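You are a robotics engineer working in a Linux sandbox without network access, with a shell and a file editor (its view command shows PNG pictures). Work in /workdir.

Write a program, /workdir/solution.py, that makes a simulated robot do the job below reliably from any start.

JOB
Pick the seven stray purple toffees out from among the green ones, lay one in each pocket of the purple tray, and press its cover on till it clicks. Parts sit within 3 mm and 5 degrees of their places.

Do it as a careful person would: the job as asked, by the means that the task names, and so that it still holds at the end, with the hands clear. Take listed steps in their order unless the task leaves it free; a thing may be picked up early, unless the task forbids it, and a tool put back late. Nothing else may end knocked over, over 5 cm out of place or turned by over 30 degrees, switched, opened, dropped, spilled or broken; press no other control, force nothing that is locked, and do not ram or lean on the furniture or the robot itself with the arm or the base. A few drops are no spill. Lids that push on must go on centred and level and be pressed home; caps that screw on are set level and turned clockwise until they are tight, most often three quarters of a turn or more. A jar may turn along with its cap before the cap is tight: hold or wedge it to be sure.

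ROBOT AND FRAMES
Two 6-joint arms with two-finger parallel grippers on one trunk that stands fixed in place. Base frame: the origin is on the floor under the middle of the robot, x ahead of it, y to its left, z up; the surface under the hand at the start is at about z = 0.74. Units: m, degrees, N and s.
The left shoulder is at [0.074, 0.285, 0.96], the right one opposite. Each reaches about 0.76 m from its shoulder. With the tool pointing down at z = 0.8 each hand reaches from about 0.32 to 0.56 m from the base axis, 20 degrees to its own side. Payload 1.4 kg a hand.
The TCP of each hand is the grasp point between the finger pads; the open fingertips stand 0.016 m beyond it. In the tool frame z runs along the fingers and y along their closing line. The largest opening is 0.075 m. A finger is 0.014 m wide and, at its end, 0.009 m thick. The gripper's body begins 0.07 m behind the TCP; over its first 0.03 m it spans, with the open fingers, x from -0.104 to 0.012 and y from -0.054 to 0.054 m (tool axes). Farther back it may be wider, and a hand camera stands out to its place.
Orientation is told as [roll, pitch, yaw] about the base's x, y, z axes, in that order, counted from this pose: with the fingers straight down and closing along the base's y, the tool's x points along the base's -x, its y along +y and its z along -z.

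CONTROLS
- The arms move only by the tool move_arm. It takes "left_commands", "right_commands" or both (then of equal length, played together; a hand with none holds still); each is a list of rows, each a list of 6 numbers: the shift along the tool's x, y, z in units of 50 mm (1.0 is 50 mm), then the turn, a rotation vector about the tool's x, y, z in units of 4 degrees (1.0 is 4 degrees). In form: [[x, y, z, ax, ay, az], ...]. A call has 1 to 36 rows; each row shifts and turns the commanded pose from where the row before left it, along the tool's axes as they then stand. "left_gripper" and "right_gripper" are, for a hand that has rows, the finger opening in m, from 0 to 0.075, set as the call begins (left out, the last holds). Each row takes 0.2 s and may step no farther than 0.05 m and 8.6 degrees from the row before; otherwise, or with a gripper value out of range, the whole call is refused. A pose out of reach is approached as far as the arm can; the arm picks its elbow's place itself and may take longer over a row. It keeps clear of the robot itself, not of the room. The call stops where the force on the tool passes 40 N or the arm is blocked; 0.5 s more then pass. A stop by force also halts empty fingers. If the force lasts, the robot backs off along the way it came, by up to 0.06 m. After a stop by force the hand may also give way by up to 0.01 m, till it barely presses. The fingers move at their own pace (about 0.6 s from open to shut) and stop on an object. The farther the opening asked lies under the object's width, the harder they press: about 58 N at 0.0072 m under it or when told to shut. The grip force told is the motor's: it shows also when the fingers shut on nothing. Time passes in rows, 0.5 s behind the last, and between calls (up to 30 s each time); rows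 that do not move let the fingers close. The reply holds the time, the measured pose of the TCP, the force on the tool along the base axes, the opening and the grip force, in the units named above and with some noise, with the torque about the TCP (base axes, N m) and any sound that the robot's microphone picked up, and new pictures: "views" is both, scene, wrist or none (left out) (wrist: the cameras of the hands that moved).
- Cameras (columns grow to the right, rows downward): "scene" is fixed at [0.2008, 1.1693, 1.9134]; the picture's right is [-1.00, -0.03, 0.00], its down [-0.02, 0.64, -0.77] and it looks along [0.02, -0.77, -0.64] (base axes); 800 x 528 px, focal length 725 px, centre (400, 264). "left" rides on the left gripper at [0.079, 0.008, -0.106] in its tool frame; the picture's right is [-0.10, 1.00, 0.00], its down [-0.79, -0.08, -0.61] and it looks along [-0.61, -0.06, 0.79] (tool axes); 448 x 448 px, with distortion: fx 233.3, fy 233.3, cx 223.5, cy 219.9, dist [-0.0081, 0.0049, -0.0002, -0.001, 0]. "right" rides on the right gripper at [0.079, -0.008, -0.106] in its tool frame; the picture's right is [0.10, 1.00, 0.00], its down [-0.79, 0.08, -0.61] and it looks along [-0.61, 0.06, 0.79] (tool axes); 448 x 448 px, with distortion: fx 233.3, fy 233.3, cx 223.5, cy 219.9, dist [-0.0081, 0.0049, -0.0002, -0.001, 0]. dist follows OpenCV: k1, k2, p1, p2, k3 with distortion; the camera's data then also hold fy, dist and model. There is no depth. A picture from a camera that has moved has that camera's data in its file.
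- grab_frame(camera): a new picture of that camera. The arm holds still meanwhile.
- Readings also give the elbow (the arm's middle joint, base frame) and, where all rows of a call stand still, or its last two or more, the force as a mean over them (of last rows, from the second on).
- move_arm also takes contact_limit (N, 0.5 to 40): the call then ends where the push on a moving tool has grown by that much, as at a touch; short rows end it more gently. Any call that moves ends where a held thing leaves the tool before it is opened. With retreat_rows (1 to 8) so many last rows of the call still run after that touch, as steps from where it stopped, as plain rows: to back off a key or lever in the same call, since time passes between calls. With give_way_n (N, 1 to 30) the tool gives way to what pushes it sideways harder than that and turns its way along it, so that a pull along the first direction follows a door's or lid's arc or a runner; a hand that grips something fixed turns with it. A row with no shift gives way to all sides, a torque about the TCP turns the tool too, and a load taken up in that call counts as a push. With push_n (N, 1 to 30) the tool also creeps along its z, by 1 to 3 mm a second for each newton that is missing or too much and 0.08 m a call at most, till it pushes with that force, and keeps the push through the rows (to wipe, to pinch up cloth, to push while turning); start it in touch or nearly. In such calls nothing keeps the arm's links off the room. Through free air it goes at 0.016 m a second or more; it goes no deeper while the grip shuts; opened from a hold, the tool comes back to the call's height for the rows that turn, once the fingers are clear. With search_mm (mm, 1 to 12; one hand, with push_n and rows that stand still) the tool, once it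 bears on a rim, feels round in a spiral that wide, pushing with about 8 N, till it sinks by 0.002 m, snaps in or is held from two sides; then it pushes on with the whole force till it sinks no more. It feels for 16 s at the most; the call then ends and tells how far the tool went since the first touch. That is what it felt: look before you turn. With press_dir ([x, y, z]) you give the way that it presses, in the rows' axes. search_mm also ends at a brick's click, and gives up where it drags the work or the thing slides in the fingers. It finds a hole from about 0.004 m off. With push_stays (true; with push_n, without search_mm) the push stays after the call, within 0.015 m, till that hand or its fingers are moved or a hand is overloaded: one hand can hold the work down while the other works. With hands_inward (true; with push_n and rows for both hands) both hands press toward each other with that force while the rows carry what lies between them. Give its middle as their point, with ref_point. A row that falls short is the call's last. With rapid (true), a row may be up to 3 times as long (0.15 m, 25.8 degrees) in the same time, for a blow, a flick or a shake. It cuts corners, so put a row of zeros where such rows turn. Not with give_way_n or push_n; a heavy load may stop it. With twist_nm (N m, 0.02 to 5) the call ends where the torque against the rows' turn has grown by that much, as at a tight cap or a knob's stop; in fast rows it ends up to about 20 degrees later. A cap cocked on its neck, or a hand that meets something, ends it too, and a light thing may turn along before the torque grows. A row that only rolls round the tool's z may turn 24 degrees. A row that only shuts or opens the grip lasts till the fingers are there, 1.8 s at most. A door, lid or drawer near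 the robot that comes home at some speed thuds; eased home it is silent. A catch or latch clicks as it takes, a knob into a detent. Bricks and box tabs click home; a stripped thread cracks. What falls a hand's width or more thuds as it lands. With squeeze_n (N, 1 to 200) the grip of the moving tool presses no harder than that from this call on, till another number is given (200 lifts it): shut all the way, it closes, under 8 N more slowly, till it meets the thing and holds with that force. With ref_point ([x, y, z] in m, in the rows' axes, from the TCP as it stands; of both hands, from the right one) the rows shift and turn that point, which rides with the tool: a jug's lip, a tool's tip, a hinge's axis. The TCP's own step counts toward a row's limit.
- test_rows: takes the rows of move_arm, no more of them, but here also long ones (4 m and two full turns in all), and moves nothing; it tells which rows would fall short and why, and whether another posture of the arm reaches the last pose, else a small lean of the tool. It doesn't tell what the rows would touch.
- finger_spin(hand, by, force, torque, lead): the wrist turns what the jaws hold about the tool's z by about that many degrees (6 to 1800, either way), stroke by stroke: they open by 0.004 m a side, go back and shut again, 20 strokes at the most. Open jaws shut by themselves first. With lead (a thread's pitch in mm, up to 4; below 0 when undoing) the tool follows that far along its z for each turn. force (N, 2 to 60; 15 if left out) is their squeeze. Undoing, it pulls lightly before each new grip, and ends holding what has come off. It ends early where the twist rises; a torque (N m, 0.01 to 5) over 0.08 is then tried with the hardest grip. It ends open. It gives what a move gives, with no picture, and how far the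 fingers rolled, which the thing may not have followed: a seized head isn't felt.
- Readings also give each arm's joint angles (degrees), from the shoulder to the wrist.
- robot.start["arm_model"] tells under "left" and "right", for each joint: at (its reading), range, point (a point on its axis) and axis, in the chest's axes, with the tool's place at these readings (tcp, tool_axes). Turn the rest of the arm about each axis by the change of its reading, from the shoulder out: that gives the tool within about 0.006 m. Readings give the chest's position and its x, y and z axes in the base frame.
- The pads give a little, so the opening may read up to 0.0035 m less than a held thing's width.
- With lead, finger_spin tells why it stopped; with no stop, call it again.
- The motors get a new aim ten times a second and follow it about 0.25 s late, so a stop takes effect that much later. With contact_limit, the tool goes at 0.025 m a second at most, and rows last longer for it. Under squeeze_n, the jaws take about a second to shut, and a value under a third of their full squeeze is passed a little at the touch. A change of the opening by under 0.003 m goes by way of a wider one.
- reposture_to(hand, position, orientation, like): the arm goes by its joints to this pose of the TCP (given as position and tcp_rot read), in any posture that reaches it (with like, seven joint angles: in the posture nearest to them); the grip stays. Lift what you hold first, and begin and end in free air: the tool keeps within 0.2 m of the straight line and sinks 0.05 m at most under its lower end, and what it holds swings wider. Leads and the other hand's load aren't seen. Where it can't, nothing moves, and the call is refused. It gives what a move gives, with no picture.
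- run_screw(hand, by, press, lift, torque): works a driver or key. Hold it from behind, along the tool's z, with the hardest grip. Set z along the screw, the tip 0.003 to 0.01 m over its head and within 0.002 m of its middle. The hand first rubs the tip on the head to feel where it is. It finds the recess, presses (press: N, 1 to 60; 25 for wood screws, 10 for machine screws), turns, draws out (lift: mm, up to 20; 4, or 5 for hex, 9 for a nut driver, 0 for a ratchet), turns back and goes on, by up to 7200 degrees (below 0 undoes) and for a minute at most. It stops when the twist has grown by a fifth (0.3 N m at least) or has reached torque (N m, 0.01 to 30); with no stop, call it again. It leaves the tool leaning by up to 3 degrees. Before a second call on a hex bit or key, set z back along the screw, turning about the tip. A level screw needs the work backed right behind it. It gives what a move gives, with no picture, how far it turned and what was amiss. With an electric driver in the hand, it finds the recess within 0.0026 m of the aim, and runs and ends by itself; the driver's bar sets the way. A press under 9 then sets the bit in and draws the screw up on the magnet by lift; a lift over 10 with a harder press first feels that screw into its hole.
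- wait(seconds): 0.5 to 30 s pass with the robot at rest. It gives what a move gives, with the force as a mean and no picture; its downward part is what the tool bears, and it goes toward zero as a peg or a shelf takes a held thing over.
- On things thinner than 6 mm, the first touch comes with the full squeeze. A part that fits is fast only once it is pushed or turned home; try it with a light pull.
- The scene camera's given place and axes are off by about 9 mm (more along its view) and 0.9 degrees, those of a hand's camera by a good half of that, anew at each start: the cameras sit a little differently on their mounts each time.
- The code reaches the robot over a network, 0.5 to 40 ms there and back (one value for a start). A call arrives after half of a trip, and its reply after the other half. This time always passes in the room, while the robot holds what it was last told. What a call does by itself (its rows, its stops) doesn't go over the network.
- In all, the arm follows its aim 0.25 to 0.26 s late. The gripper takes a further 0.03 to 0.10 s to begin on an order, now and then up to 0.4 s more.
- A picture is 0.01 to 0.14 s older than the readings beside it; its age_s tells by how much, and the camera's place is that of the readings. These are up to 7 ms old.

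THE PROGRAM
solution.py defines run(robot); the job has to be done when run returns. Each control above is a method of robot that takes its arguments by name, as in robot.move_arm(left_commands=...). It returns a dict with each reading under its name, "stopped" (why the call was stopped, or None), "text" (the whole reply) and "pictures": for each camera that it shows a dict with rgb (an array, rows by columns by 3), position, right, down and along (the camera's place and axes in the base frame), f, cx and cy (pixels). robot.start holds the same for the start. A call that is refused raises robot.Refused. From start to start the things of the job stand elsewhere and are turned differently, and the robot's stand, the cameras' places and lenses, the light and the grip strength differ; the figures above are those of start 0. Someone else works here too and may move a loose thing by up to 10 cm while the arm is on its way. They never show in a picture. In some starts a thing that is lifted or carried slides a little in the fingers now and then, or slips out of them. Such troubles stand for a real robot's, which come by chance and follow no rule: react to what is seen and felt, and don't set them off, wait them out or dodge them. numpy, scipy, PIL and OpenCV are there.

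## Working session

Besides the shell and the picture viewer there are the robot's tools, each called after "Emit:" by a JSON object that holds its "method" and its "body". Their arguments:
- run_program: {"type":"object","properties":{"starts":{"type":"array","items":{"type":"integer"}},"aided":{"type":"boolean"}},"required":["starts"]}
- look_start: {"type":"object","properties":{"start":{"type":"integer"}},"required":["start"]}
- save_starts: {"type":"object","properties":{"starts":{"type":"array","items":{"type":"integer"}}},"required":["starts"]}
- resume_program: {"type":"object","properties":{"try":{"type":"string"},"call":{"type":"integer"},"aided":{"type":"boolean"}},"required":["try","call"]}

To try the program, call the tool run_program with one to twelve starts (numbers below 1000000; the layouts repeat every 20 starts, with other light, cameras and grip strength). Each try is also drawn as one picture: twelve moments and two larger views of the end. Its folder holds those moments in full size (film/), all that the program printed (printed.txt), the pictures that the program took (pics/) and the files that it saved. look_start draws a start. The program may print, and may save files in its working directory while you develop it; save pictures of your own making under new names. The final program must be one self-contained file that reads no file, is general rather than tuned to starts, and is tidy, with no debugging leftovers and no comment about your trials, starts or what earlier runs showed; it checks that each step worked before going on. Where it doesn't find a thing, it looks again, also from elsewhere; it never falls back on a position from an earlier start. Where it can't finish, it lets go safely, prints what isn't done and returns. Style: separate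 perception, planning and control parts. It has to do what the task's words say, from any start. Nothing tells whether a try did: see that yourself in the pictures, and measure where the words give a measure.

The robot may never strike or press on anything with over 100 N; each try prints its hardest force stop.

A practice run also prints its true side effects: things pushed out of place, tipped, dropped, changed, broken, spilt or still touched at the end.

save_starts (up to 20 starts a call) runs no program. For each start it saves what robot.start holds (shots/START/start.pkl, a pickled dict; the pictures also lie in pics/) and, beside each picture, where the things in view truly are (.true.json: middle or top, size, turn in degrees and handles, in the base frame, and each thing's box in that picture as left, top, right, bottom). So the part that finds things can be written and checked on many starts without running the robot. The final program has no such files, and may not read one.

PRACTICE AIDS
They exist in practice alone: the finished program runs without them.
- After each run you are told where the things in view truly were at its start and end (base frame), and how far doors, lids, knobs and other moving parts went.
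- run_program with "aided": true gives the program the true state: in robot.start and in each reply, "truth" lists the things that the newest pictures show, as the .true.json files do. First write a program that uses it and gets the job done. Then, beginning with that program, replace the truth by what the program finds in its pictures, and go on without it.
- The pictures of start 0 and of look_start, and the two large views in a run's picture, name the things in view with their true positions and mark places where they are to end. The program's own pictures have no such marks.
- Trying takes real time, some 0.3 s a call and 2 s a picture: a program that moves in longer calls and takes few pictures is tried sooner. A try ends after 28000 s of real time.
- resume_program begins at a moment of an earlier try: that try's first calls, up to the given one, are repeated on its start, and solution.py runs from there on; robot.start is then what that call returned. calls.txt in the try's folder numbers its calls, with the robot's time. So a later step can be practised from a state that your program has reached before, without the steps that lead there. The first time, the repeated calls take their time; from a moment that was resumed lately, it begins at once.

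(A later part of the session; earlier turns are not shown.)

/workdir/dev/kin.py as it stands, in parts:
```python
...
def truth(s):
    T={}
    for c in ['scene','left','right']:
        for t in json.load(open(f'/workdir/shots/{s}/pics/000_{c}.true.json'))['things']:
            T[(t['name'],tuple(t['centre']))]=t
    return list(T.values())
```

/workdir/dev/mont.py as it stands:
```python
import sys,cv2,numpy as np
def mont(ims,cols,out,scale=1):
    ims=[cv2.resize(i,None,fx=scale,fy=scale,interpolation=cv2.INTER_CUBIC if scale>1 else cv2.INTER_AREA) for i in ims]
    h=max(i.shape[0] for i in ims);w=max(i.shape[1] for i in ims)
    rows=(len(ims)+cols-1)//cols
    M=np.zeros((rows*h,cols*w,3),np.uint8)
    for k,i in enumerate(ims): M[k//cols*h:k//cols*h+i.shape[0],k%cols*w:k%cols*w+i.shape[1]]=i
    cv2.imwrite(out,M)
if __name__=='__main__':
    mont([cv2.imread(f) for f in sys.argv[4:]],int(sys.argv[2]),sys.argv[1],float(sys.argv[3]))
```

```bash
cd /workdir; cat dev/p3.py; cat dev/harness.py dev/mk.sh dev/off.py dev/e14.py
```

```text
def within(x, y, z, turn):
    """A test for steer: the tool is no farther off than this along and about its own axes."""
    return lambda off: (np.abs(off[:3, 3]) < (x, y, z)).all() and np.linalg.norm(rotvec(off[:3, :3])) < turn


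def check(condition, what):
    if not condition:
        raise Setback(what)


def need(found, what):
    check(found is not None, what)
    return found


class Job:
    """The steps of the job, each checked before the next."""

    LEFT_ENTRY = tool_pose((0.32, 0.15, 0.95), -30 * DEG, 10 * DEG)
    PARKED = {"left": tool_pose((0.28, 0.40, 0.98), 0), "right": tool_pose((0.32, -0.38, 0.95), 0)}
    TRAY_LOOKOUTS = [(0.28, -0.33), (0.31, -0.52), (0.3, -0.15), (0.45, -0.35), (0.33, 0.0), (0.45, -0.55)]
    LOOKOUTS = list(product((0.27, 0.42), (-0.55, -0.4, -0.25, -0.1, 0.05, 0.17)))
    COVER_LOOKOUTS = [(0.52, -0.3), (0.5, -0.5), (0.4, -0.3), (0.5, -0.12), (0.3, -0.35), (0.35, -0.55), (0.35, 0.0)]

    def __init__(self, robot):
        self.left, self.right = Hand(robot, "left"), Hand(robot, "right")
        self.active = self.left
        self.tray = None
        self.states = ["unclear"] * len(POCKETS)
        self.loose = []         # purple toffees that are not in a pocket
        self.misses = []        # where a grip failed
        self.bins = {}          # the bin's pose as each hand saw it last

    # The hands

    def work_with(self, hand):
        """Get the other hand out of the way and this one ready."""
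        if hand is not self.active:
            if self.active is self.left and self.left.pose()[2, 3] < 0.93:
                self.left.swing(self.LEFT_ENTRY, look=False)
            self.active.swing(self.PARKED[self.active.side], look=False)
            self.active = hand
            if hand is self.left:
                hand.swing(self.LEFT_ENTRY, look=False)
        if not hand.eye.calibrated:
            self.calibrate(hand)
        return hand

    def calibrate(self, hand):
        """Find the fingertips against the bare table until two pictures agree."""
        inwards = 1 if hand is self.right else -1
        mounts = []
        for y, yaw, lean in ((0.2, 0, 20), (0.25, 10, 25), (0.15, 20, 20), (0.3, -15, 15), (0.1, 25, 25), (0.2, 35, 30),
                             (0.35, 0, 10), (0.3, -30, 20)):
            hand.swing(tool_pose((0.44, -inwards * y, 0.94), inwards * yaw * DEG, lean * DEG), opening=FULL_OPENING)
            mount = find_fingertips(hand.eye.view, hand.eye.mount, hand.read("width"))
            dbg('mount', None if mount is None else mount[:3, 3] / MM)
            if mount is None:
                continue
            for earlier in mounts:
                if np.linalg.norm(gap(earlier, mount)[:3]) < 1.2 * MM:
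                    hand.eye.mount, hand.eye.calibrated = moved(earlier, gap(earlier, mount) / 2), True
                    return
            mounts.append(mount)
        raise Setback(f"the {hand.side} fingertips don't show clearly")

    def check_hold(self, hand):
        """Make sure that the load is still there, and note how it sits in the fingers now."""
        check(hand.holds(), "the load slipped out")
        if camera_x(hand, hand.pose()) > PLATE_X - 5 * MM:
            load, guess = hand.load, hand.pose() @ inverse(hand.load.tool)
            thing = follow_held_cover(hand.eye, guess) if load.first_print is None else follow_held_toffee(hand.eye, guess, load.first_print)
            load.tool = inverse(need(thing, "the load has shifted")) @ hand.pose()

    def release(self, hand):
        hand.grip(hand.read("width") + 6.5 * MM, look=False)
        hand.load = None
        hand.rise(LIFT, look=False)

    def set_down(self, hand, tool):
        """Lower the load from above this pose of the tool until it lies, and let go."""
        hand.go(shifted(tool, z=20 * MM), look=False)
        hand.nudge(gap(hand.pose(), shifted(tool, z=-1 * MM)), step=0.008, look=False)
        self.release(hand)

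    def recover(self, setback):
        """Put back what is held, and get the hand up out of the way."""
        print("Trying again:", setback)
        hand = self.active
        if hand.holds() and hand.load is not None:
            hand.rise(max(hand.load.taken_at[2, 3] + LIFT - hand.pose()[2, 3], 0), look=False)
            hand.swing(shifted(hand.load.taken_at, z=LIFT), look=False)
            self.set_down(hand, hand.load.taken_at)
        elif hand.holds():
            self.release(hand)
        hand.load = None
        if hand.pose()[2, 3] < 0.82:
            hand.rise(0.835 - hand.pose()[2, 3], look=False)

    # Looking

    def look_at(self, hand, target, distance, **options):
        """Take a picture of the target; False if there is no pose for it."""
        tool = viewpoint(self.work_with(hand), np.asarray(target), distance, **options)
        if tool is not None:
            hand.swing(tool, opening=None if hand.load else 4 * MM)
        return tool is not None

    def locate_tray(self):
        last_seen = [] if self.tray is None else [self.tray[:2, 3]]
        for x, y in last_seen + self.TRAY_LOOKOUTS:
            if self.look_at(self.right, (x, y, TABLE_Z), 0.3, leans=(-15, -5, 5, 15, 25)):
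                tray = find_tray(self.right.eye, (x, y), 0.2)
                if tray is not None:
                    self.tray = tray
                    return
        raise Setback("the tray is not to be seen")

    def inspect_tray(self):
        """Look into every pocket, from elsewhere too if one is unclear."""
        if self.tray is None:
            self.locate_tray()
        self.states = ["unclear"] * len(POCKETS)
        for distance, leans in ((0.235, (-20, -15, -10, -5, 0, 10)), (0.27, (-10, 0, 10, 20)), (0.25, (10, 20, 0))):
            check(self.look_at(self.right, shifted(self.tray, x=0.01)[:3, 3], distance, leans=leans, rise=0.46),
                 "the tray is out of reach")
            tray = follow_tray(self.right.eye, self.tray)
            if tray is None:
                self.locate_tray()
                continue
            self.tray = tray
            self.states = [pocket_state(self.right.eye, pocket) if state == "unclear" else state
                           for pocket, state in zip(pocket_poses(tray), self.states)]
            dbg(self.states)
            if "unclear" not in self.states:
                return
        self.note_toffees(find_toffees(self.right.eye, self.tray[:3, 3], 0.15, TABLE_Z + DECK_H + 4 * MM))

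    def pockets(self, state):
        """The numbers of the pockets in that state, those nearest the plate first since they are hardest to see."""
        poses = pocket_poses(self.tray)
        return sorted((i for i, now in enumerate(self.states) if now == state), key=lambda i: poses[i][0, 3])

    def note_toffees(self, found):
        for toffee in found:
            if all(apart(toffee, pocket_poses(self.tray)[i]) > 12 * MM for i in self.pockets("filled")):
                self.loose = [other for other in self.loose if apart(other, toffee) > 25 * MM] + [toffee]

    def locate_bin(self):
        """Search for the bin, beginning where it was last seen or else beside the tray."""
        likely = self.bins.get(self.right, shifted(self.tray, 0.06, 0.32))[:2, 3]
        for x, y in [likely - (0, 0.04)] + sorted(self.LOOKOUTS, key=lambda spot: np.linalg.norm(spot - likely))[:8]:
            if self.look_at(self.right, (x, y, LYING_Z), 0.3, rise=0.25):
                found = find_bin(self.right.eye, flat_pose(x, y + 0.04, TABLE_Z, -90 * DEG), 0.15, 40 * DEG, three_walls)
                if found is not None:
                    self.bins[self.right] = found
                    return
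        raise Setback("the bin is not to be seen")

    def follow_bin(self, hand, reach=50 * MM):
        """Bring the bin's pose up to date by the hand's newest picture; False if too little of it shows."""
        found = find_bin(hand.eye, self.bins.get(hand, self.bins[self.right]), reach, 8 * DEG)
        if found is not None:
            self.bins[hand] = found
        return found is not None

    def survey(self):
        """Look into the bin, then farther round, until as many loose toffees are known as there are pockets to fill."""
        self.locate_bin()
        middle = self.bins[self.right][:3, 3]
        in_bin = [transform(self.bins[self.right], (x, y, 0))[:2] for x, y in ((-0.07, 0), (0.08, 0.04), (0.08, -0.05))]
        between = (middle[:2] + self.tray[:2, 3]) / 2
        self.note_toffees(find_toffees(self.right.eye, middle, 0.25))
        for x, y in in_bin + sorted(self.LOOKOUTS, key=lambda spot: np.linalg.norm(spot - between)):
            if len(self.loose) >= len(POCKETS) - self.states.count("filled"):
                break
            if self.look_at(self.right, (x, y, LYING_Z), 0.28, rise=0.33):
                self.note_toffees(find_toffees(self.right.eye, np.array([x, y]), 0.22))
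        check(self.loose, "no more purple toffees are to be seen")

    def examine(self, hand, toffee):
        """A close look at a toffee and the room round it."""
        if hand in self.bins:
            toffee = self.bins[hand] @ inverse(self.bins[self.right]) @ toffee
        check(self.look_at(hand, toffee[:3, 3], 0.2, rise=0.36), "a toffee is out of reach")
        if beyond(self.bins[self.right], BIN_HALF, toffee[:3, 3]) < 0.06:
            self.follow_bin(hand)
        found = find_toffees(hand.eye, toffee[:3, 3], 45 * MM, toffee[2, 3])
        check(found, "a toffee is gone")
        toffee = flattened(min(found, key=lambda other: apart(other, toffee)))
        return Surroundings(hand.eye, self.bins.get(hand, self.bins[self.right]), self.tray, toffee[:3, 3], 0.11, toffee)

    def failures_at(self, toffee):
        return sum(apart(toffee, miss) < 35 * MM for miss in self.misses)

    def plan(self, hand, toffee, places):
        """Examine the toffee; its pose, a grip and the number of the place to take it to, or None."""
        seen = self.examine(hand, toffee)
        grips = ranked_grips(seen.toffee, seen, (5 + 4 * self.failures_at(toffee)) * MM)
        move = plan_move(hand, seen.toffee, grips, places)
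        dbg('plan', len(grips), None if move is None else (move[1], round(move[0].cost, 1), move[0].opening, (rotvec(move[0].tool[:3, :3].T @ move[0].entry[:3, :3]) / DEG).round(), seen.room(finger_points(seen.toffee @ move[0].entry, move[0].opening)).round(4)))
        return None if move is None else (seen.toffee, *move)

    # Toffees

    def pick(self, hand, toffee, grip):
        """Take the toffee and lift it."""
        def aim(tool, height):
            nonlocal toffee
            toffee = flattened(need(follow_toffee(hand.eye, toffee), "a toffee is gone"))
            return shifted(toffee @ tool, z=height)

        def reach_down(tool):
            if not hand.steer(lambda: aim(tool, 0), within(4 * MM, 2 * slack, 2 * MM, 4 * DEG), tries=3):
                check(gap(toffee @ tool, hand.pose())[2] < 3.5 * MM, "the fingers met something")

        slack = (grip.opening - 2 * TOFFEE_HALF[0]) / 4
        lined_up = within(3 * MM, min(slack, 1.8 * MM), 3 * MM, 2.5 * DEG)
        hand.swing(shifted(toffee @ grip.entry, z=LIFT), opening=grip.opening)
        hand.go(aim(grip.entry, 25 * MM), step=0.015)
        check(hand.steer(lambda: aim(grip.entry, 19 * MM), lined_up), "the hand won't settle")
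        hand.steer(lambda: aim(grip.entry, 9 * MM), lined_up, tries=3)
        reach_down(grip.entry)
        if grip.entry is not grip.tool:
            hand.grip(34 * MM, rest=1, look=False)
            hand.nudge(gap(hand.pose(), toffee @ grip.tool), step=0.004)
            reach_down(grip.tool)
        hand.grip(0, rest=6, squeeze_n=20)
        check(hand.holds() and abs(hand.read("width") - 2 * TOFFEE_HALF[0]) < 3.5 * MM, "the grip missed")
        toffee = need(follow_toffee(hand.eye, toffee), "the grip missed")
        hand.load = Load(inverse(toffee) @ hand.pose(), hand.pose(), wrapper_print(hand.eye, toffee))
        dbg('grip', hand.load.tool[:3, 3] / MM, 'planned', grip.tool[:3, 3] / MM)
        hand.rise(LIFT + 4 * MM)
        self.check_hold(hand)

    def aim_at_tray(self, place, height, close=True):
        """The right hand's pose that has its load this high above a place on the tray, by the newest picture."""
        self.check_hold(self.right)
        self.tray = need(follow_tray(self.right.eye, self.tray, close), "the tray has moved")
        return shifted(self.tray @ place @ self.right.load.tool, z=height)

    def misfit(self, place, points):
        """How far these points of the right hand's load are from where they belong on the tray."""
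        return transform(inverse(self.tray @ place) @ self.right.pose() @ inverse(self.right.load.tool), points) - points

    def deliver(self, step):
        """Do a step that takes the load to the tray; while the load is still held, look for the tray and try again."""
        for _ in range(2):
            try:
                return step()
            except Setback as setback:
                check(self.right.holds(), str(setback))
                print("Trying again:", setback)
                self.right.rise(max(0.835 - self.right.pose()[2, 3], 0), look=False)
                self.locate_tray()
        return step()

    def put_in_pocket(self, number):
        """Hold the toffee over the pocket with the fingertips just clear of the tray, and let go."""
        hand, load = self.right, self.right.load
        pocket = need(tipped_to_put(hand, pocket_poses(self.tray)[number], load.tool), "the pocket is out of reach")
        place = inverse(self.tray) @ pocket

        def aim(extra=0.0, close=True):
            tool = self.aim_at_tray(place, 0, close)
            lowest = finger_points(tool, 2 * TOFFEE_HALF[0])[:, 2].min()
            return shifted(tool, z=max(TABLE_Z + DECK_H + 2 * MM - lowest, 2 * MM) + extra)

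        def lined_up(tolerance):
            def test(off):
                misfit = self.misfit(place, np.array([(0, 0, 0), (0, TOFFEE_HALF[1], 0)]))
                turned = abs(misfit[1, 0] - misfit[0, 0]) / TOFFEE_HALF[1]
                return np.abs(misfit[0, :2]).max() < tolerance and turned < 1.5 * DEG and abs(off[2, 3]) < 2.5 * tolerance
            return test

        stage = shifted(pocket @ load.tool, z=60 * MM)
        hand.swing(shifted(stage, x=max(PLATE_X + 25 * MM - camera_x(hand, stage), 0)))
        hand.go(aim(18 * MM, close=False), step=0.015)
        hand.steer(lambda: aim(8 * MM), lined_up(1.6 * MM), tries=4)
        check(hand.steer(aim, lined_up(0.8 * MM), tries=6) or hand.steer(aim, lined_up(1.2 * MM), tries=5),
              "the hand won't settle over the pocket")
        dbg('misfit', self.misfit(place, np.zeros(3)) / MM, rotvec(place[:3, :3]) / DEG)
        hand.grip(hand.read("width") + 6 * MM)
        hand.load = None
        self.tray = need(follow_tray(hand.eye, self.tray, close=True), "the tray has moved")
        follow_released_toffee(hand.eye, self.tray @ flat_pose(*place[:2, 3], POCKET_FLOOR_H + TOFFEE_HALF[2], yaw_of(flattened(place))), load.first_print)
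        dbg('POCKET', number)
        hand.rise(LIFT, look=False)

    def fill_pocket(self, toffee):
        """Take the toffee to an empty pocket with the right hand; False if it can't."""
        hand, numbers = self.right, self.pockets("empty") + self.pockets("unclear")
        plan = can_grip(hand, toffee) and self.plan(hand, toffee, [pocket_poses(self.tray)[number] for number in numbers])
        if not plan:
            return False
        self.pick(hand, *plan[:2])
        self.deliver(lambda: self.put_in_pocket(numbers[plan[2]]))
        self.inspect_tray()
        return True

    def bring_nearer(self, hand, toffee):
        """Lay the toffee on a clear place where the right hand can grip it well; False if the hand can't."""
        if not can_grip(hand, toffee):
            return False
        middle = transform(self.bins[self.right], (0.03, 0, LYING_Z - TABLE_Z))
        toffee = inverse(self.bins[self.right]) @ toffee
        check(self.look_at(hand, middle, 0.27, rise=0.42) and self.follow_bin(hand, 90 * MM), "the bin has moved")
        right_bin = self.bins[self.right]
        places = clear_places(Surroundings(hand.eye, self.bins[hand], self.tray, middle, 0.17), self.right, right_bin)
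        dbg('places', [((p[:2, 3] / MM).round().tolist(), round(yaw_of(p) / DEG)) for p in places])
        plan = places and self.plan(hand, right_bin @ toffee, [self.bins[hand] @ place for place in places])
        if not plan:
            return False
        self.pick(hand, *plan[:2])
        way = need(tipped_to_put(hand, self.bins[hand] @ places[plan[2]], plan[1].tool), "the clear place is out of reach")
        place = inverse(self.bins[hand]) @ way
        hand.swing(shifted(way @ plan[1].tool, z=LIFT + 4 * MM))
        self.check_hold(hand)
        check(self.follow_bin(hand, 30 * MM), "the bin has moved")
        self.set_down(hand, self.bins[hand] @ place @ hand.load.tool)
        self.loose.append(flattened(self.bins[self.right] @ place))
        return True

    def slide_free(self, hand, toffee):
        """Draw the toffee to where it can be gripped, with the fingertips on its back; False if the hand can't."""
        if not presses_on(hand, toffee):
            return False
        seen = self.examine(hand, toffee)
        plan = plan_slide(hand, seen)
        dbg('slide', plan and plan[1])
        if plan is None:
            return False
        press, shift = plan
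        hand.swing(shifted(press, z=LIFT), opening=SLIDING_OPENING)
        found = flattened(need(follow_toffee(hand.eye, seen.toffee), "a toffee is gone"))
        press = found @ inverse(seen.toffee) @ press
        hand.go(shifted(press, z=12 * MM), look=False)
        hand.nudge(gap(hand.pose(), shifted(press, z=-6 * MM)), step=0.005, look=False)
        hand.nudge(np.r_[np.multiply(shift, 1 + 3 * MM / np.linalg.norm(shift)), 0, 0, 0, 0], step=0.004, look=False)
        hand.rise(LIFT, look=False)
        self.loose.append(shifted(toffee, *shift))
        return True

    def move_on(self, toffee):
        """Take the toffee one step towards a pocket. After two failed grips, sliding it comes first."""
        grips = [lambda: self.fill_pocket(toffee), lambda: self.bring_nearer(self.left, toffee),
                 lambda: self.bring_nearer(self.right, toffee)]
        slides = [lambda: self.slide_free(self.right, toffee), lambda: self.slide_free(self.left, toffee)]
        failures = self.failures_at(toffee)
        try:
            steps = slides + grips if failures % 3 == 2 else grips + slides
            check(any(step() for step in steps), "there is no way to grip a toffee")
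        except Setback:
            self.misses.append(toffee)
            raise
        if failures % 3 == 2:
            self.misses.append(toffee)

    def fill_tray(self):
        setbacks, stale = 0, True
        for _ in range(60):
            try:
                if stale:
                    self.loose = []
                    self.inspect_tray()
                if self.states.count("filled") == len(POCKETS):
                    return True
                if stale or not self.loose:
                    self.survey()
                stale = False
                self.loose.sort(key=lambda toffee: (self.failures_at(toffee), self.right.arm.distance(toffee[:3, 3])))
                dbg('NEXT', self.loose[0][:3, 3] / MM, yaw_of(self.loose[0]) / DEG)
                self.move_on(self.loose.pop(0))
            except Setback as setback:
                self.recover(setback)
                setbacks, stale = setbacks + 1, True
                if setbacks > 7:
                    break
        return False

    # The cover

    def locate_cover(self):
        for x, y in self.COVER_LOOKOUTS:
            if self.look_at(self.right, (x, y, TABLE_Z + HANDLE_H), 0.24, rise=0.33):
                cover = find_cover(self.right.eye, (x, y), 0.2)
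                if cover is not None:
                    return cover
        raise Setback("the cover is not to be seen")

    def take_cover(self, cover):
        """Grip the handle and lift."""
        hand = self.right
        grip = need(plan_cover_grip(hand, cover, self.tray), "the cover is out of reach")

        def above(height):
            def aim():
                nonlocal cover
                cover = need(follow_cover(hand.eye, cover), "the cover has moved")
                return shifted(cover @ grip.tool, z=height)
            return aim

        hand.swing(shifted(cover @ grip.tool, z=40 * MM), opening=grip.opening)
        check(hand.steer(above(28 * MM), within(3 * MM, 2.5 * MM, 5 * MM, 2.5 * DEG)), "the hand won't settle")
        hand.nudge(gap(hand.pose(), cover @ grip.tool), step=0.01)
        hand.steer(above(0), within(2 * MM, 2 * MM, 2 * MM, 1.5 * DEG), tries=4)
        hand.grip(0, rest=6, squeeze_n=45)
        check(hand.holds(), "the grip missed the handle")
        cover = need(follow_cover(hand.eye, cover), "the grip missed the handle")
        hand.load = Load(inverse(cover) @ hand.pose(), hand.pose())
        hand.rise(45 * MM)
        self.check_hold(hand)

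    def press_cover_on(self):
        hand = self.right
        home = need(way_to_put(hand, shifted(self.tray, z=COVER_HOME_H), hand.load.tool, 30 * MM), "the tray is out of reach")
        place, rim = inverse(self.tray) @ home, underside(COVER_HALF * (1, 1, 0))

        def lined_up(_):
            off = self.misfit(place, rim)
            return np.abs(off[:, :2]).max() < 1.2 * MM and np.abs(off[:, 2] - 14 * MM).max() < 3.5 * MM

        hand.swing(shifted(home @ hand.load.tool, z=55 * MM))
        hand.go(self.aim_at_tray(place, 26 * MM, close=False))
        hand.nudge(gap(hand.pose(), self.aim_at_tray(place, 14 * MM)), step=0.008)
        hand.steer(lambda: self.aim_at_tray(place, 14 * MM), lined_up)
        hand.sounds.clear()
        hand.nudge(gap(hand.pose(), shifted(self.tray @ place @ hand.load.tool, z=2 * MM)), step=0.004)
        for _ in range(8):
            self.aim_at_tray(place, 0)
            dbg('off', self.misfit(place, rim).ravel() / MM)
            clicked = any("snap" in sound or "click" in sound for sound in hand.sounds)
            hand.nudge((0, 0, -4 * MM, 0, 0, 0))
            if clicked:
                break
        hand.rise(-1 * MM, look=False)
        check(clicked, "the cover didn't click")
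        self.release(hand)

    def close_tray(self):
        for _ in range(5):
            try:
                self.take_cover(self.locate_cover())
                self.deliver(self.press_cover_on)
                self.look_at(self.right, self.tray[:3, 3], 0.27, leans=(-10, 0, 10))
                return True
            except Setback as setback:
                self.recover(setback)
        return False

    def run(self):
        if not self.fill_tray():
            print("Not done:", len(POCKETS) - self.states.count("filled"), "pockets lack a toffee, and the cover is off.")
        elif not self.close_tray():
            print("Not done: the cover is not pressed on.")
        else:
            print("Done.")


def run(robot):
    Job(robot).run()


import pickle as _pk, traceback as _tb
class _Spy:
    def __init__(s,r): s._r=r; s.start=r.start; s.Refused=r.Refused; s.log=[('start',{},r.start,'')]
    def __getattr__(s,n):
        f=getattr(s._r,n)
        def g(*a,**k):
            r=f(*a,**k); who='>'.join(x.name for x in _tb.extract_stack()[:-1] if x.filename==g.__code__.co_filename and x.name not in("run","play","send","straight","follow","fill_tray","close_tray","<lambda>","deliver"))
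            s.log.append((n,k,r,who)); h='left' if 'left_commands' in k else 'right'
            if n!='test_rows' and h+'_position' in r and (k.get('views')=='wrist' or r['stopped'] or r.get('heard') or ('views' not in k and (not _looks() or any('reach' in a for a in r)))):
                _tr.append(f"{len(s.log)-1} {r['time']} {who} {h[0]} {r[h+'_position']} {r[h+'_tcp_rot']} F{r[h+'_force']} w{r[h+'_width']} g{r[h+'_grasp_force']} {r['stopped'] or ''} {[(a,v) for a,v in r.items() if 'reach' in a or 'sound' in a or 'hear' in a] or ''}")
            return r
        return g
def _looks():
    import sys
    f=sys._getframe()
    while f is not None:
        if f.f_code.co_name=='play': return f.f_locals['look']
        f=f.f_back
_tr=[]
def dbg(*a): _tr.append('   # '+' '.join(str(np.round(x,2)) if isinstance(x,(np.ndarray,float)) else str(x) for x in a))
_run=run
def run(robot):
    spy=_Spy(robot); np.set_printoptions(suppress=True,linewidth=200)
    try: _run(spy)
    finally:
        _pk.dump(spy.log,open('log.pkl','wb')); open('trace.txt','w').write('\n'.join(_tr)+'\n')
_maps=[]
def dbg_map(s,blue,taken):
    import os
    if os.path.exists('calls.txt') or 'runs' in os.getcwd():
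        _maps.append(0); im=np.dstack([np.clip(np.nan_to_num(blue)*200,0,255)]*3).astype('uint8'); im[...,2]=np.maximum(im[...,2],taken*140); cv2.imwrite(f'map{len(_maps):02d}.png',im)
#!/bin/bash
cd /workdir; cat dev/p1.py dev/p2.py ${1:-dev/p3.py} dev/harness.py > solution.py; cp solution.py dev/sol.py; python3 -m py_compile solution.py
import sys,pickle; sys.path.insert(0,'/workdir/dev')
from sol import *
from mont import mont
np.set_printoptions(suppress=True,linewidth=200,precision=2)
def load(run): return pickle.load(open(f'/workdir/runs/{run}/log.pkl','rb'))
class FakeRobot:
    def __init__(s,L): s.start=L[0][2]
def hand_at(L,i,side='right',h=None):
    h=h or Hand(FakeRobot(L),side); h.reply=L[i][2]; r=h.reading()
    h.eye.take(h.reply['pictures'][side],r,h.arm.bearing(r[:3,3])); return h
import sol,re
def mount_of(L,side):
    h=Hand(FakeRobot(L),side);ms=[]
    for i,(n,k,r,who) in enumerate(L):
        if "calibrate" in who and side+"_commands" in k and r.get("pictures"):
            hand_at(L,i,side,h);m=find_fingertips(h.eye.view,h.eye.mount,h.read('width'))
            if m is not None: ms.append(m)
    if ms: h.eye.mount=moved(ms[-2],gap(ms[-2],ms[-1])/2)
    return h
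def trace_of(run):
    out={};cur=0
    for l in open(f'/workdir/runs/{run}/trace.txt'):
        if l[:1].isdigit(): cur=int(l.split()[0]);out[cur]=[]
        else: out.setdefault(cur,[]).append(l.strip()[2:])
    return out
def nums(s): return [float(x) for x in re.findall(r'-?\d+\.?\d*(?:e-?\d+)?',s)]
def error_at(L,T,i,side):
    for j in range(i,0,-1):
        if side+'_commands' in L[j][1]:
            for l in T.get(j,[])[::-1]:
                if l.startswith('level') and l.endswith('True'): return np.array(nums(l)[-3:])*[DEG,DEG,MM]
    return np.zeros(3)


def run(robot):
    import pickle, sys
    sys.path.insert(0, '/workdir/dev')
    import off
    run = '018_start3'
    L = off.load(run); T = off.trace_of(run)
    h0 = off.mount_of(L, 'right')
    off.hand_at(L, 34, 'right', h0); h0.eye.error = off.error_at(L, T, 34, 'right')
    toffee = off.follow_toffee(h0.eye, flat_pose(.25494, -.11027, .7555, 166.56 * DEG))
    first = off.wrapper_print(h0.eye, toffee)
    hand = Hand(off.FakeRobot(L), 'right'); hand.robot = robot; hand.reply = robot.start; hand.command = hand.reading()
    hand.eye.mount = h0.eye.mount; hand.eye.error = off.error_at(L, T, 56, 'right')
    tray = flat_pose(.23687, -.35061, .74, -91.7 * DEG)
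    def look():
        nonlocal tray
        tray = follow_tray(hand.eye, tray, True)
        pocket = pocket_poses(tray)[0] @ flat_pose(0, 0, 0, np.pi)
        t = follow_released_toffee(hand.eye, pocket, first)
        dbg('tips', (finger_points(hand.pose(), hand.read('width'))[:, 2].min() - .754) / MM)
        return gap(t, pocket) * (1, 1, 0, 0, 0, 0)
    hand.grip(36.3 * MM, rest=1); look()
    for w in (29.5, 28):
        hand.grip(w * MM, rest=4, squeeze_n=4); e = look()
        hand.nudge(e * 1.3); e = look()
        hand.nudge(e * 1.0); e = look()
        hand.grip(36 * MM); look()
    hand.rise(0.06)
```

```bash
cd /workdir; dev/mk.sh; for s in 3 6 0 7; do echo start $s; ls -l --time-style=full-iso runs/018_start$s/ | head -12; ls runs/018_start$s/pics | wc -l; wc -l runs/018_start$s/calls.txt; tail -1 runs/018_start$s/calls.txt | cut -c1-100; done; nproc; cat dev/plan20.py; cat dev/kin.py | head -40
```

```text
start 3
total 303424
-rw-r--r-- 1 agent agent     30047 1970-01-01 00:00:00.000000000 +0000 calls.txt
drwxr-xr-x 2 agent agent      4096 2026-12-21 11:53:52.455237861 +0000 film
-rw-r--r-- 1 agent agent   1318717 1970-01-01 00:00:00.000000000 +0000 film.png
-rw-r--r-- 1 agent agent 298864742 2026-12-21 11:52:31.287235064 +0000 log.pkl
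-rw-r--r-- 1 agent agent     56986 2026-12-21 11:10:12.796896646 +0000 map01.png
-rw-r--r-- 1 agent agent     53884 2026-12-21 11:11:28.918597367 +0000 map02.png
-rw-r--r-- 1 agent agent    114419 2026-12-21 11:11:51.379150974 +0000 map03.png
-rw-r--r-- 1 agent agent     53749 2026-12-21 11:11:57.371151180 +0000 map04.png
-rw-r--r-- 1 agent agent     56160 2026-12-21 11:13:16.192063458 +0000 map05.png
-rw-r--r-- 1 agent agent    114419 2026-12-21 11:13:28.895154335 +0000 map06.png
-rw-r--r-- 1 agent agent    124006 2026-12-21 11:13:40.719154742 +0000 map07.png
980
1389 runs/018_start3/calls.txt
1389 1937.5 s move_arm
start 6
total 356744
-rw-r--r-- 1 agent agent     31337 1970-01-01 00:00:00.000000000 +0000 calls.txt
drwxr-xr-x 2 agent agent      4096 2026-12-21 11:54:09.187238438 +0000 film
-rw-r--r-- 1 agent agent   1359646 1970-01-01 00:00:00.000000000 +0000 film.png
-rw-r--r-- 1 agent agent 356827109 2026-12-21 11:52:47.735235630 +0000 log.pkl
-rw-r--r-- 1 agent agent     54276 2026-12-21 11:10:12.995354462 +0000 map01.png
-rw-r--r-- 1 agent agent     52323 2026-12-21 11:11:35.611729950 +0000 map02.png
-rw-r--r-- 1 agent agent    120138 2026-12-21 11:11:54.895151095 +0000 map03.png
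-rw-r--r-- 1 agent agent     55143 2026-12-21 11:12:00.121552136 +0000 map04.png
-rw-r--r-- 1 agent agent     54909 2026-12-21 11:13:07.967153613 +0000 map05.png
-rw-r--r-- 1 agent agent    119902 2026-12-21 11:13:21.291154073 +0000 map06.png
-rw-r--r-- 1 agent agent    122689 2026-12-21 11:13:33.219154484 +0000 map07.png
1172
1448 runs/018_start6/calls.txt
1448 1915.3 s move_arm
start 0
total 157548
-rw-r--r-- 1 agent agent     12717 1970-01-01 00:00:00.000000000 +0000 calls.txt
drwxr-xr-x 2 agent agent      4096 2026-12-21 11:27:51.519184064 +0000 film
-rw-r--r-- 1 agent agent   1358674 1970-01-01 00:00:00.000000000 +0000 film.png
-rw-r--r-- 1 agent agent 157413753 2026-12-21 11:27:13.751182763 +0000 log.pkl
-rw-r--r-- 1 agent agent     60699 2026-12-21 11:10:09.968005977 +0000 map01.png
-rw-r--r-- 1 agent agent     54732 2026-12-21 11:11:21.311149937 +0000 map02.png
-rw-r--r-- 1 agent agent     60508 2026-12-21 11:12:31.083152342 +0000 map03.png
-rw-r--r-- 1 agent agent     62815 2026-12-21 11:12:50.053291300 +0000 map04.png
-rw-r--r-- 1 agent agent     65444 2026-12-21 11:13:12.611153773 +0000 map05.png
-rw-r--r-- 1 agent agent     63692 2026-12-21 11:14:25.523156286 +0000 map06.png
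-rw-r--r-- 1 agent agent     61524 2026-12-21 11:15:25.717859252 +0000 map07.png
516
615 runs/018_start0/calls.txt
615 786.0 s move_arm
start 7
total 153508
-rw-r--r-- 1 agent agent     12178 1970-01-01 00:00:00.000000000 +0000 calls.txt
drwxr-xr-x 2 agent agent      4096 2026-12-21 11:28:01.915184423 +0000 film
-rw-r--r-- 1 agent agent   1250110 1970-01-01 00:00:00.000000000 +0000 film.png
-rw-r--r-- 1 agent agent 151966653 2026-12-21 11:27:30.603183344 +0000 log.pkl
-rw-r--r-- 1 agent agent     61859 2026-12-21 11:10:30.965365287 +0000 map01.png
-rw-r--r-- 1 agent agent     63061 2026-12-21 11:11:38.835150541 +0000 map02.png
-rw-r--r-- 1 agent agent     56781 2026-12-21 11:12:52.872264035 +0000 map03.png
-rw-r--r-- 1 agent agent     65019 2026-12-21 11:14:00.961968555 +0000 map04.png
-rw-r--r-- 1 agent agent     53468 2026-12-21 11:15:00.260198554 +0000 map05.png
-rw-r--r-- 1 agent agent    109504 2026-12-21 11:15:22.847855195 +0000 map06.png
-rw-r--r-- 1 agent agent     46725 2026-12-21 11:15:28.923158471 +0000 map07.png
498
589 runs/018_start7/calls.txt
589 848.6 s move_arm
2
import sys; sys.path.insert(0,'/workdir/dev')
from kin import *
import cv2
from mont import mont
ims=[]
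S=420
def px(p): return (int(400*0.55+ -(p[1]+0.15)*S),int((0.72-p[0])*S))
for s in range(20):
    im=np.full((270,440,3),255,'uint8')
    for t in truth(s):
        c=np.array(t['centre'][:2]);h=np.array(t['size'][:2])/2;y=np.radians(t['yaw']);R=np.array([[np.cos(y),-np.sin(y)],[np.sin(y),np.cos(y)]])
        P=[px(c+R@(h*k)) for k in ((1,1),(1,-1),(-1,-1),(-1,1))]
        col={'purple toffee':(200,0,160),'green toffee':(0,160,0),'tray cover':(200,120,0),'tasting tray':(255,0,255)}.get(t['name'],(0,0,0))
        cv2.polylines(im,[np.array(P)],True,col,1,cv2.LINE_AA)
    cv2.line(im,px((.214,.4)),px((.214,-.7)),(0,0,255),1)
    cv2.circle(im,px((.06,-.3)),int(.52*S),(180,180,180),1)
    cv2.circle(im,px((.06,.3)),int(.52*S),(180,220,220),1)
    cv2.putText(im,str(s),(3,16),0,.6,(0,0,0),2)
    ims.append(im)
mont(ims,4,'/workdir/tmp/a.png')
import numpy as np, json, pickle
from scipy.spatial.transform import Rotation as Rot
R0=np.diag([-1.,1,-1])
def rotv(v): return Rot.from_rotvec(v).as_matrix()
def rpy(a): return Rot.from_euler('xyz',a,degrees=True).as_matrix()@R0
def T_of(R,p):
    T=np.eye(4);T[:3,:3]=R;T[:3,3]=p;return T
def inv(T):
    return T_of(T[:3,:3].T,-T[:3,:3].T@T[:3,3])
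class Arm:
    def __init__(s,start,hand):
        m=start['arm_model'][hand]; k=[0,1,3,4,5,6]
        s.at=np.radians(np.array(m['at'])[k]); s.rng=np.radians(np.array(m['range'])[k])
        c=np.array(start['chest position'])
        s.pt=np.array(m['point'])[k]+c; s.ax=np.array(m['axis'])[k]; s.ax/=np.linalg.norm(s.ax,axis=1)[:,None]
        R=np.array(m['tool_axes']).T; u,_,v=np.linalg.svd(R)
        s.T0=T_of(u@v,np.array(m['tcp'])+c)
    def fk(s,q,jac=False):
        T=np.eye(4);P=[];A=[]
        for i in range(6):
            P.append(T[:3,:3]@s.pt[i]+T[:3,3]);A.append(T[:3,:3]@s.ax[i])
            R=rotv(s.ax[i]*(q[i]-s.at[i])); T=T@T_of(R,s.pt[i]-R@s.pt[i])
        T=T@s.T0
        if not jac: return T
        P=np.array(P);A=np.array(A)
        return T,np.vstack([np.cross(A,T[:3,3]-P).T,A.T]),P,A
    def ik(s,G,q=None):
        q=s.at.copy() if q is None else q.copy()
        for it in range(60):
            T,J,_,_=s.fk(q,True)
            e=np.r_[G[:3,3]-T[:3,3],0.2*Rot.from_matrix(G[:3,:3]@T[:3,:3].T).as_rotvec()]
            J=J.copy();J[3:]*=0.2
            if np.linalg.norm(e)<1e-4: break
            d=np.linalg.solve(J.T@J+1e-5*np.eye(6),J.T@e); d*=min(1,0.4/np.abs(d).max())
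            q=np.clip(q+d,s.rng[:,0],s.rng[:,1])
        return q,np.linalg.norm(e)
def tool_R(yaw,lean=0):
    return rotv([0,0,np.radians(yaw)])@rotv([0,-np.radians(lean),0])@R0
def truth(s):
    T={}
```

```bash
cd /workdir; grep -E "NEXT|# plan|slide |released|recover>rise|# places" runs/018_start3/trace.txt | cut -c1-170 | head -120
```

```text
   # NEXT [ 253.67 -109.18  749.81] 168.03
   # plan 86 (3, np.float64(16.2), 0.042, array([-8., -0.,  0.]), np.float64(0.0023))
   # released [-2.   2.5  0. ] 0.94
   # NEXT [ 342.96 -159.78  748.72] 97.04
   # plan 1 None
   # places [([70.0, -80.0], 165), ([70.0, -80.0], 75), ([70.0, -80.0], 120), ([70.0, -80.0], 30)]
   # plan 42 (0, np.float64(29.9), 0.037, array([-15.,   0.,  -0.]), np.float64(0.0012))
   # NEXT [ 269.11 -102.23  752.  ] -104.94
   # plan 1 None
   # places []
   # places []
   # slide (np.float64(-0.01), np.float64(-0.005))
   # NEXT [ 259.11 -107.23  752.  ] -104.94
   # plan 1 None
   # places []
   # places []
   # slide (np.float64(-0.01), np.float64(-0.005))
   # NEXT [ 249.11 -112.23  752.  ] -104.94
   # plan 1 None
   # places []
   # places []
   # slide (np.float64(-0.01), np.float64(-0.005))
   # NEXT [ 239.11 -117.23  752.  ] -104.94
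   # plan 0 None
   # places []
   # places []
   # slide (np.float64(-0.01), np.float64(-0.005))
   # NEXT [ 229.11 -122.23  752.  ] -104.94
   # plan 0 None
   # places []
   # places []
   # slide None
   # slide (np.float64(0.01), np.float64(0.0))
   # NEXT [ 239.11 -122.23  752.  ] -104.94
   # plan 0 None
   # places []
   # places []
   # slide (np.float64(-0.02), np.float64(-0.01))
   # NEXT [ 219.11 -132.23  752.  ] -104.94
   # plan 2 None
   # places []
   # places []
   # slide None
   # slide (np.float64(0.0), np.float64(0.01))
   # NEXT [ 219.11 -122.23  752.  ] -104.94
   # plan 0 None
   # places []
   # places []
   # slide None
   # slide (np.float64(-0.01), np.float64(0.005))
   # NEXT [ 209.11 -117.23  752.  ] -104.94
   # NEXT [ 261.75 -105.38  748.91] 75.09
   # plan 1 None
   # places []
   # places []
   # slide (np.float64(-0.01), np.float64(-0.005))
   # NEXT [ 251.75 -110.38  748.91] 75.09
   # plan 1 None
   # places []
   # places []
   # slide (np.float64(-0.01), np.float64(-0.005))
   # NEXT [252.87  40.83 749.36] 172.69
   # plan 41 (3, 6.4, 0.042, array([-8.,  0., -0.]), np.float64(0.0041))
   # released [ 0.25  0.5  -0.75] 0.91
   # NEXT [332.97 -17.52 748.41] 134.62
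   # plan 19 (3, 3.2, 0.042, array([0., 0., 0.]), np.float64(0.0064))
   # released [-0.5  -1.75 -2.25] 0.87
   # NEXT [432.87 -75.55 746.29] 3.12
   # plan 124 (0, np.float64(16.0), 0.037, array([-15.,  -0.,   0.]), np.float64(0.0043))
   # released [1.75 3.5  2.25] 0.89
   # NEXT [347.96  83.69 746.35] 169.29
   # plan 12 None
   # places [([40.0, 80.0], 120), ([-20.0, -5.0], 135)]
   # plan 9 (1, 1.9, 0.042, array([0., 0., 0.]), np.float64(0.0044))
   # NEXT [339.93 -19.86 752.  ] -133.67
   # plan 4 (2, np.float64(13.3), 0.037, array([0., 0., 0.]), np.float64(0.0029))
   # released [ 1.   -0.5   2.25] 0.8
   # NEXT [416.96  38.91 744.95] 9.2
   # plan 15 (0, np.float64(13.8), 0.042, array([0., 0., 0.]), np.float64(0.0009))
   # released [-0.75  0.25 -0.75] 0.9
   # NEXT [ 241.75 -115.38  748.91] 75.09
   # plan 0 None
   # places [([40.0, 80.0], 120)]
   # plan 28 None
   # places [([45.0, 80.0], 120), ([-20.0, -15.0], 135)]
   # plan 1 None
   # slide (np.float64(0.02), np.float64(-0.01))
   # NEXT [ 261.75 -125.38  748.91] 75.09
   # plan 19 None
   # places [([40.0, 80.0], 120)]
   # plan 0 None
   # places [([45.0, 80.0], 120)]
   # plan 16 None
   # slide (np.float64(-0.02), np.float64(0.01))
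   # NEXT [ 241.75 -115.38  748.91] 75.09
   # plan 20 None
   # places [([40.0, 80.0], 120)]
   # plan 6 None
   # places [([45.0, 80.0], 120), ([-20.0, -15.0], 135)]
   # plan 23 None
   # slide (np.float64(-0.015), np.float64(0.005))
   # NEXT [ 226.75 -110.38  748.91] 75.09
   # plan 30 None
   # places [([40.0, 80.0], 120)]
   # plan 24 None
   # places [([45.0, 80.0], 120), ([-20.0, -15.0], 135)]
   # plan 39 None
   # slide (np.float64(0.01), np.float64(0.0))
   # NEXT [ 236.75 -110.38  748.91] 75.09
   # plan 24 None
   # places [([40.0, 80.0], 120)]
   # plan 12 None
   # places [([45.0, 80.0], 120), ([-20.0, -15.0], 135)]
   # plan 23 None
   # slide (np.float64(0.01), np.float64(0.005))
   # NEXT [ 246.75 -105.38  748.91] 75.09
   # plan 18 None
   # places [([40.0, 80.0], 120)]
   # plan 0 None
   # places [([45.0, 80.0], 120), ([-20.0, -15.0], 135)]
```

```bash
cd /workdir; df -h . | tail -1; du -sh runs; python3 dev/plan20.py; sed -n 40,70p dev/kin.py; python3 - <<'E'
import sys; sys.path.insert(0,'dev')
from kin import *
for s in range(20):
    T=truth(s)
    g=lambda n:[t for t in T if t['name']==n]
    f=lambda t:(round(t['centre'][0]*1000),round(t['centre'][1]*1000),round(t['yaw']))
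    print(s,'tray',[f(t) for t in g('tasting tray')],'cover',[f(t) for t in g('tray cover')],[ (t['name'],f(t)) for t in T if 'bin' in t['name']], len(g('green toffee')))
print(set(t['name'] for t in T))
E
```

```text
/dev/vda        252G  4.1G   78G   5% /
2.6G	runs
    T={}
    for c in ['scene','left','right']:
        for t in json.load(open(f'/workdir/shots/{s}/pics/000_{c}.true.json'))['things']:
            T[(t['name'],tuple(t['centre']))]=t
    return list(T.values())
0 tray [(266, -291, -78)] cover [(484, -272, -82)] [('low sweet bin', (303, 51, -78))] 6
1 tray [(253, -243, -88)] cover [(461, -261, -79)] [] 1
2 tray [(268, -294, -89)] cover [(507, -297, 129)] [] 1
3 tray [(241, -348, -88)] cover [(511, -360, 128)] [('low sweet bin', (344, -24, -87))] 6
4 tray [(242, -272, -97)] cover [(501, -298, -143)] [('low sweet bin', (324, 54, -90))] 6
5 tray [(242, -296, -79)] cover [(538, -272, -20)] [('low sweet bin', (324, 69, -86))] 6
6 tray [(239, -283, -95)] cover [(464, -334, 172)] [] 1
7 tray [(335, -530, -64)] cover [(602, -401, -100)] [] 5
8 tray [(250, -301, -80)] cover [(513, -289, 28)] [('low sweet bin', (390, 25, -90))] 6
9 tray [(238, -232, -94)] cover [(504, -283, -58)] [] 1
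10 tray [(230, -278, -94)] cover [(527, -282, 6)] [('low sweet bin', (344, 39, -84))] 6
11 tray [(277, -496, -90)] cover [(498, -560, 108)] [] 3
12 tray [(283, -283, -97)] cover [(576, -266, 177)] [('low sweet bin', (319, 64, -92))] 6
13 tray [(246, -289, -77)] cover [(506, -282, -42)] [('low sweet bin', (282, 52, -85))] 6
14 tray [(267, -292, -79)] cover [(518, -296, 40)] [('low sweet bin', (329, 17, -90))] 6
15 tray [(287, -291, -88)] cover [(551, -258, -154)] [('low sweet bin', (347, 51, -86))] 6
16 tray [(240, -270, -88)] cover [(443, -309, -98)] [('low sweet bin', (309, 25, -87))] 6
17 tray [(236, -256, -91)] cover [(459, -303, -114)] [('low sweet bin', (297, 39, -87))] 6
18 tray [(261, -305, -97)] cover [(505, -257, -12)] [('low sweet bin', (368, 72, -93))] 6
19 tray [(256, -275, -104)] cover [(500, -277, 157)] [] 1
{'stand shelf', 'tasting tray', 'purple toffee', 'stand base', 'green toffee', 'tray cover', 'lollipop sign', 'parts holder', 'stand post'}
```

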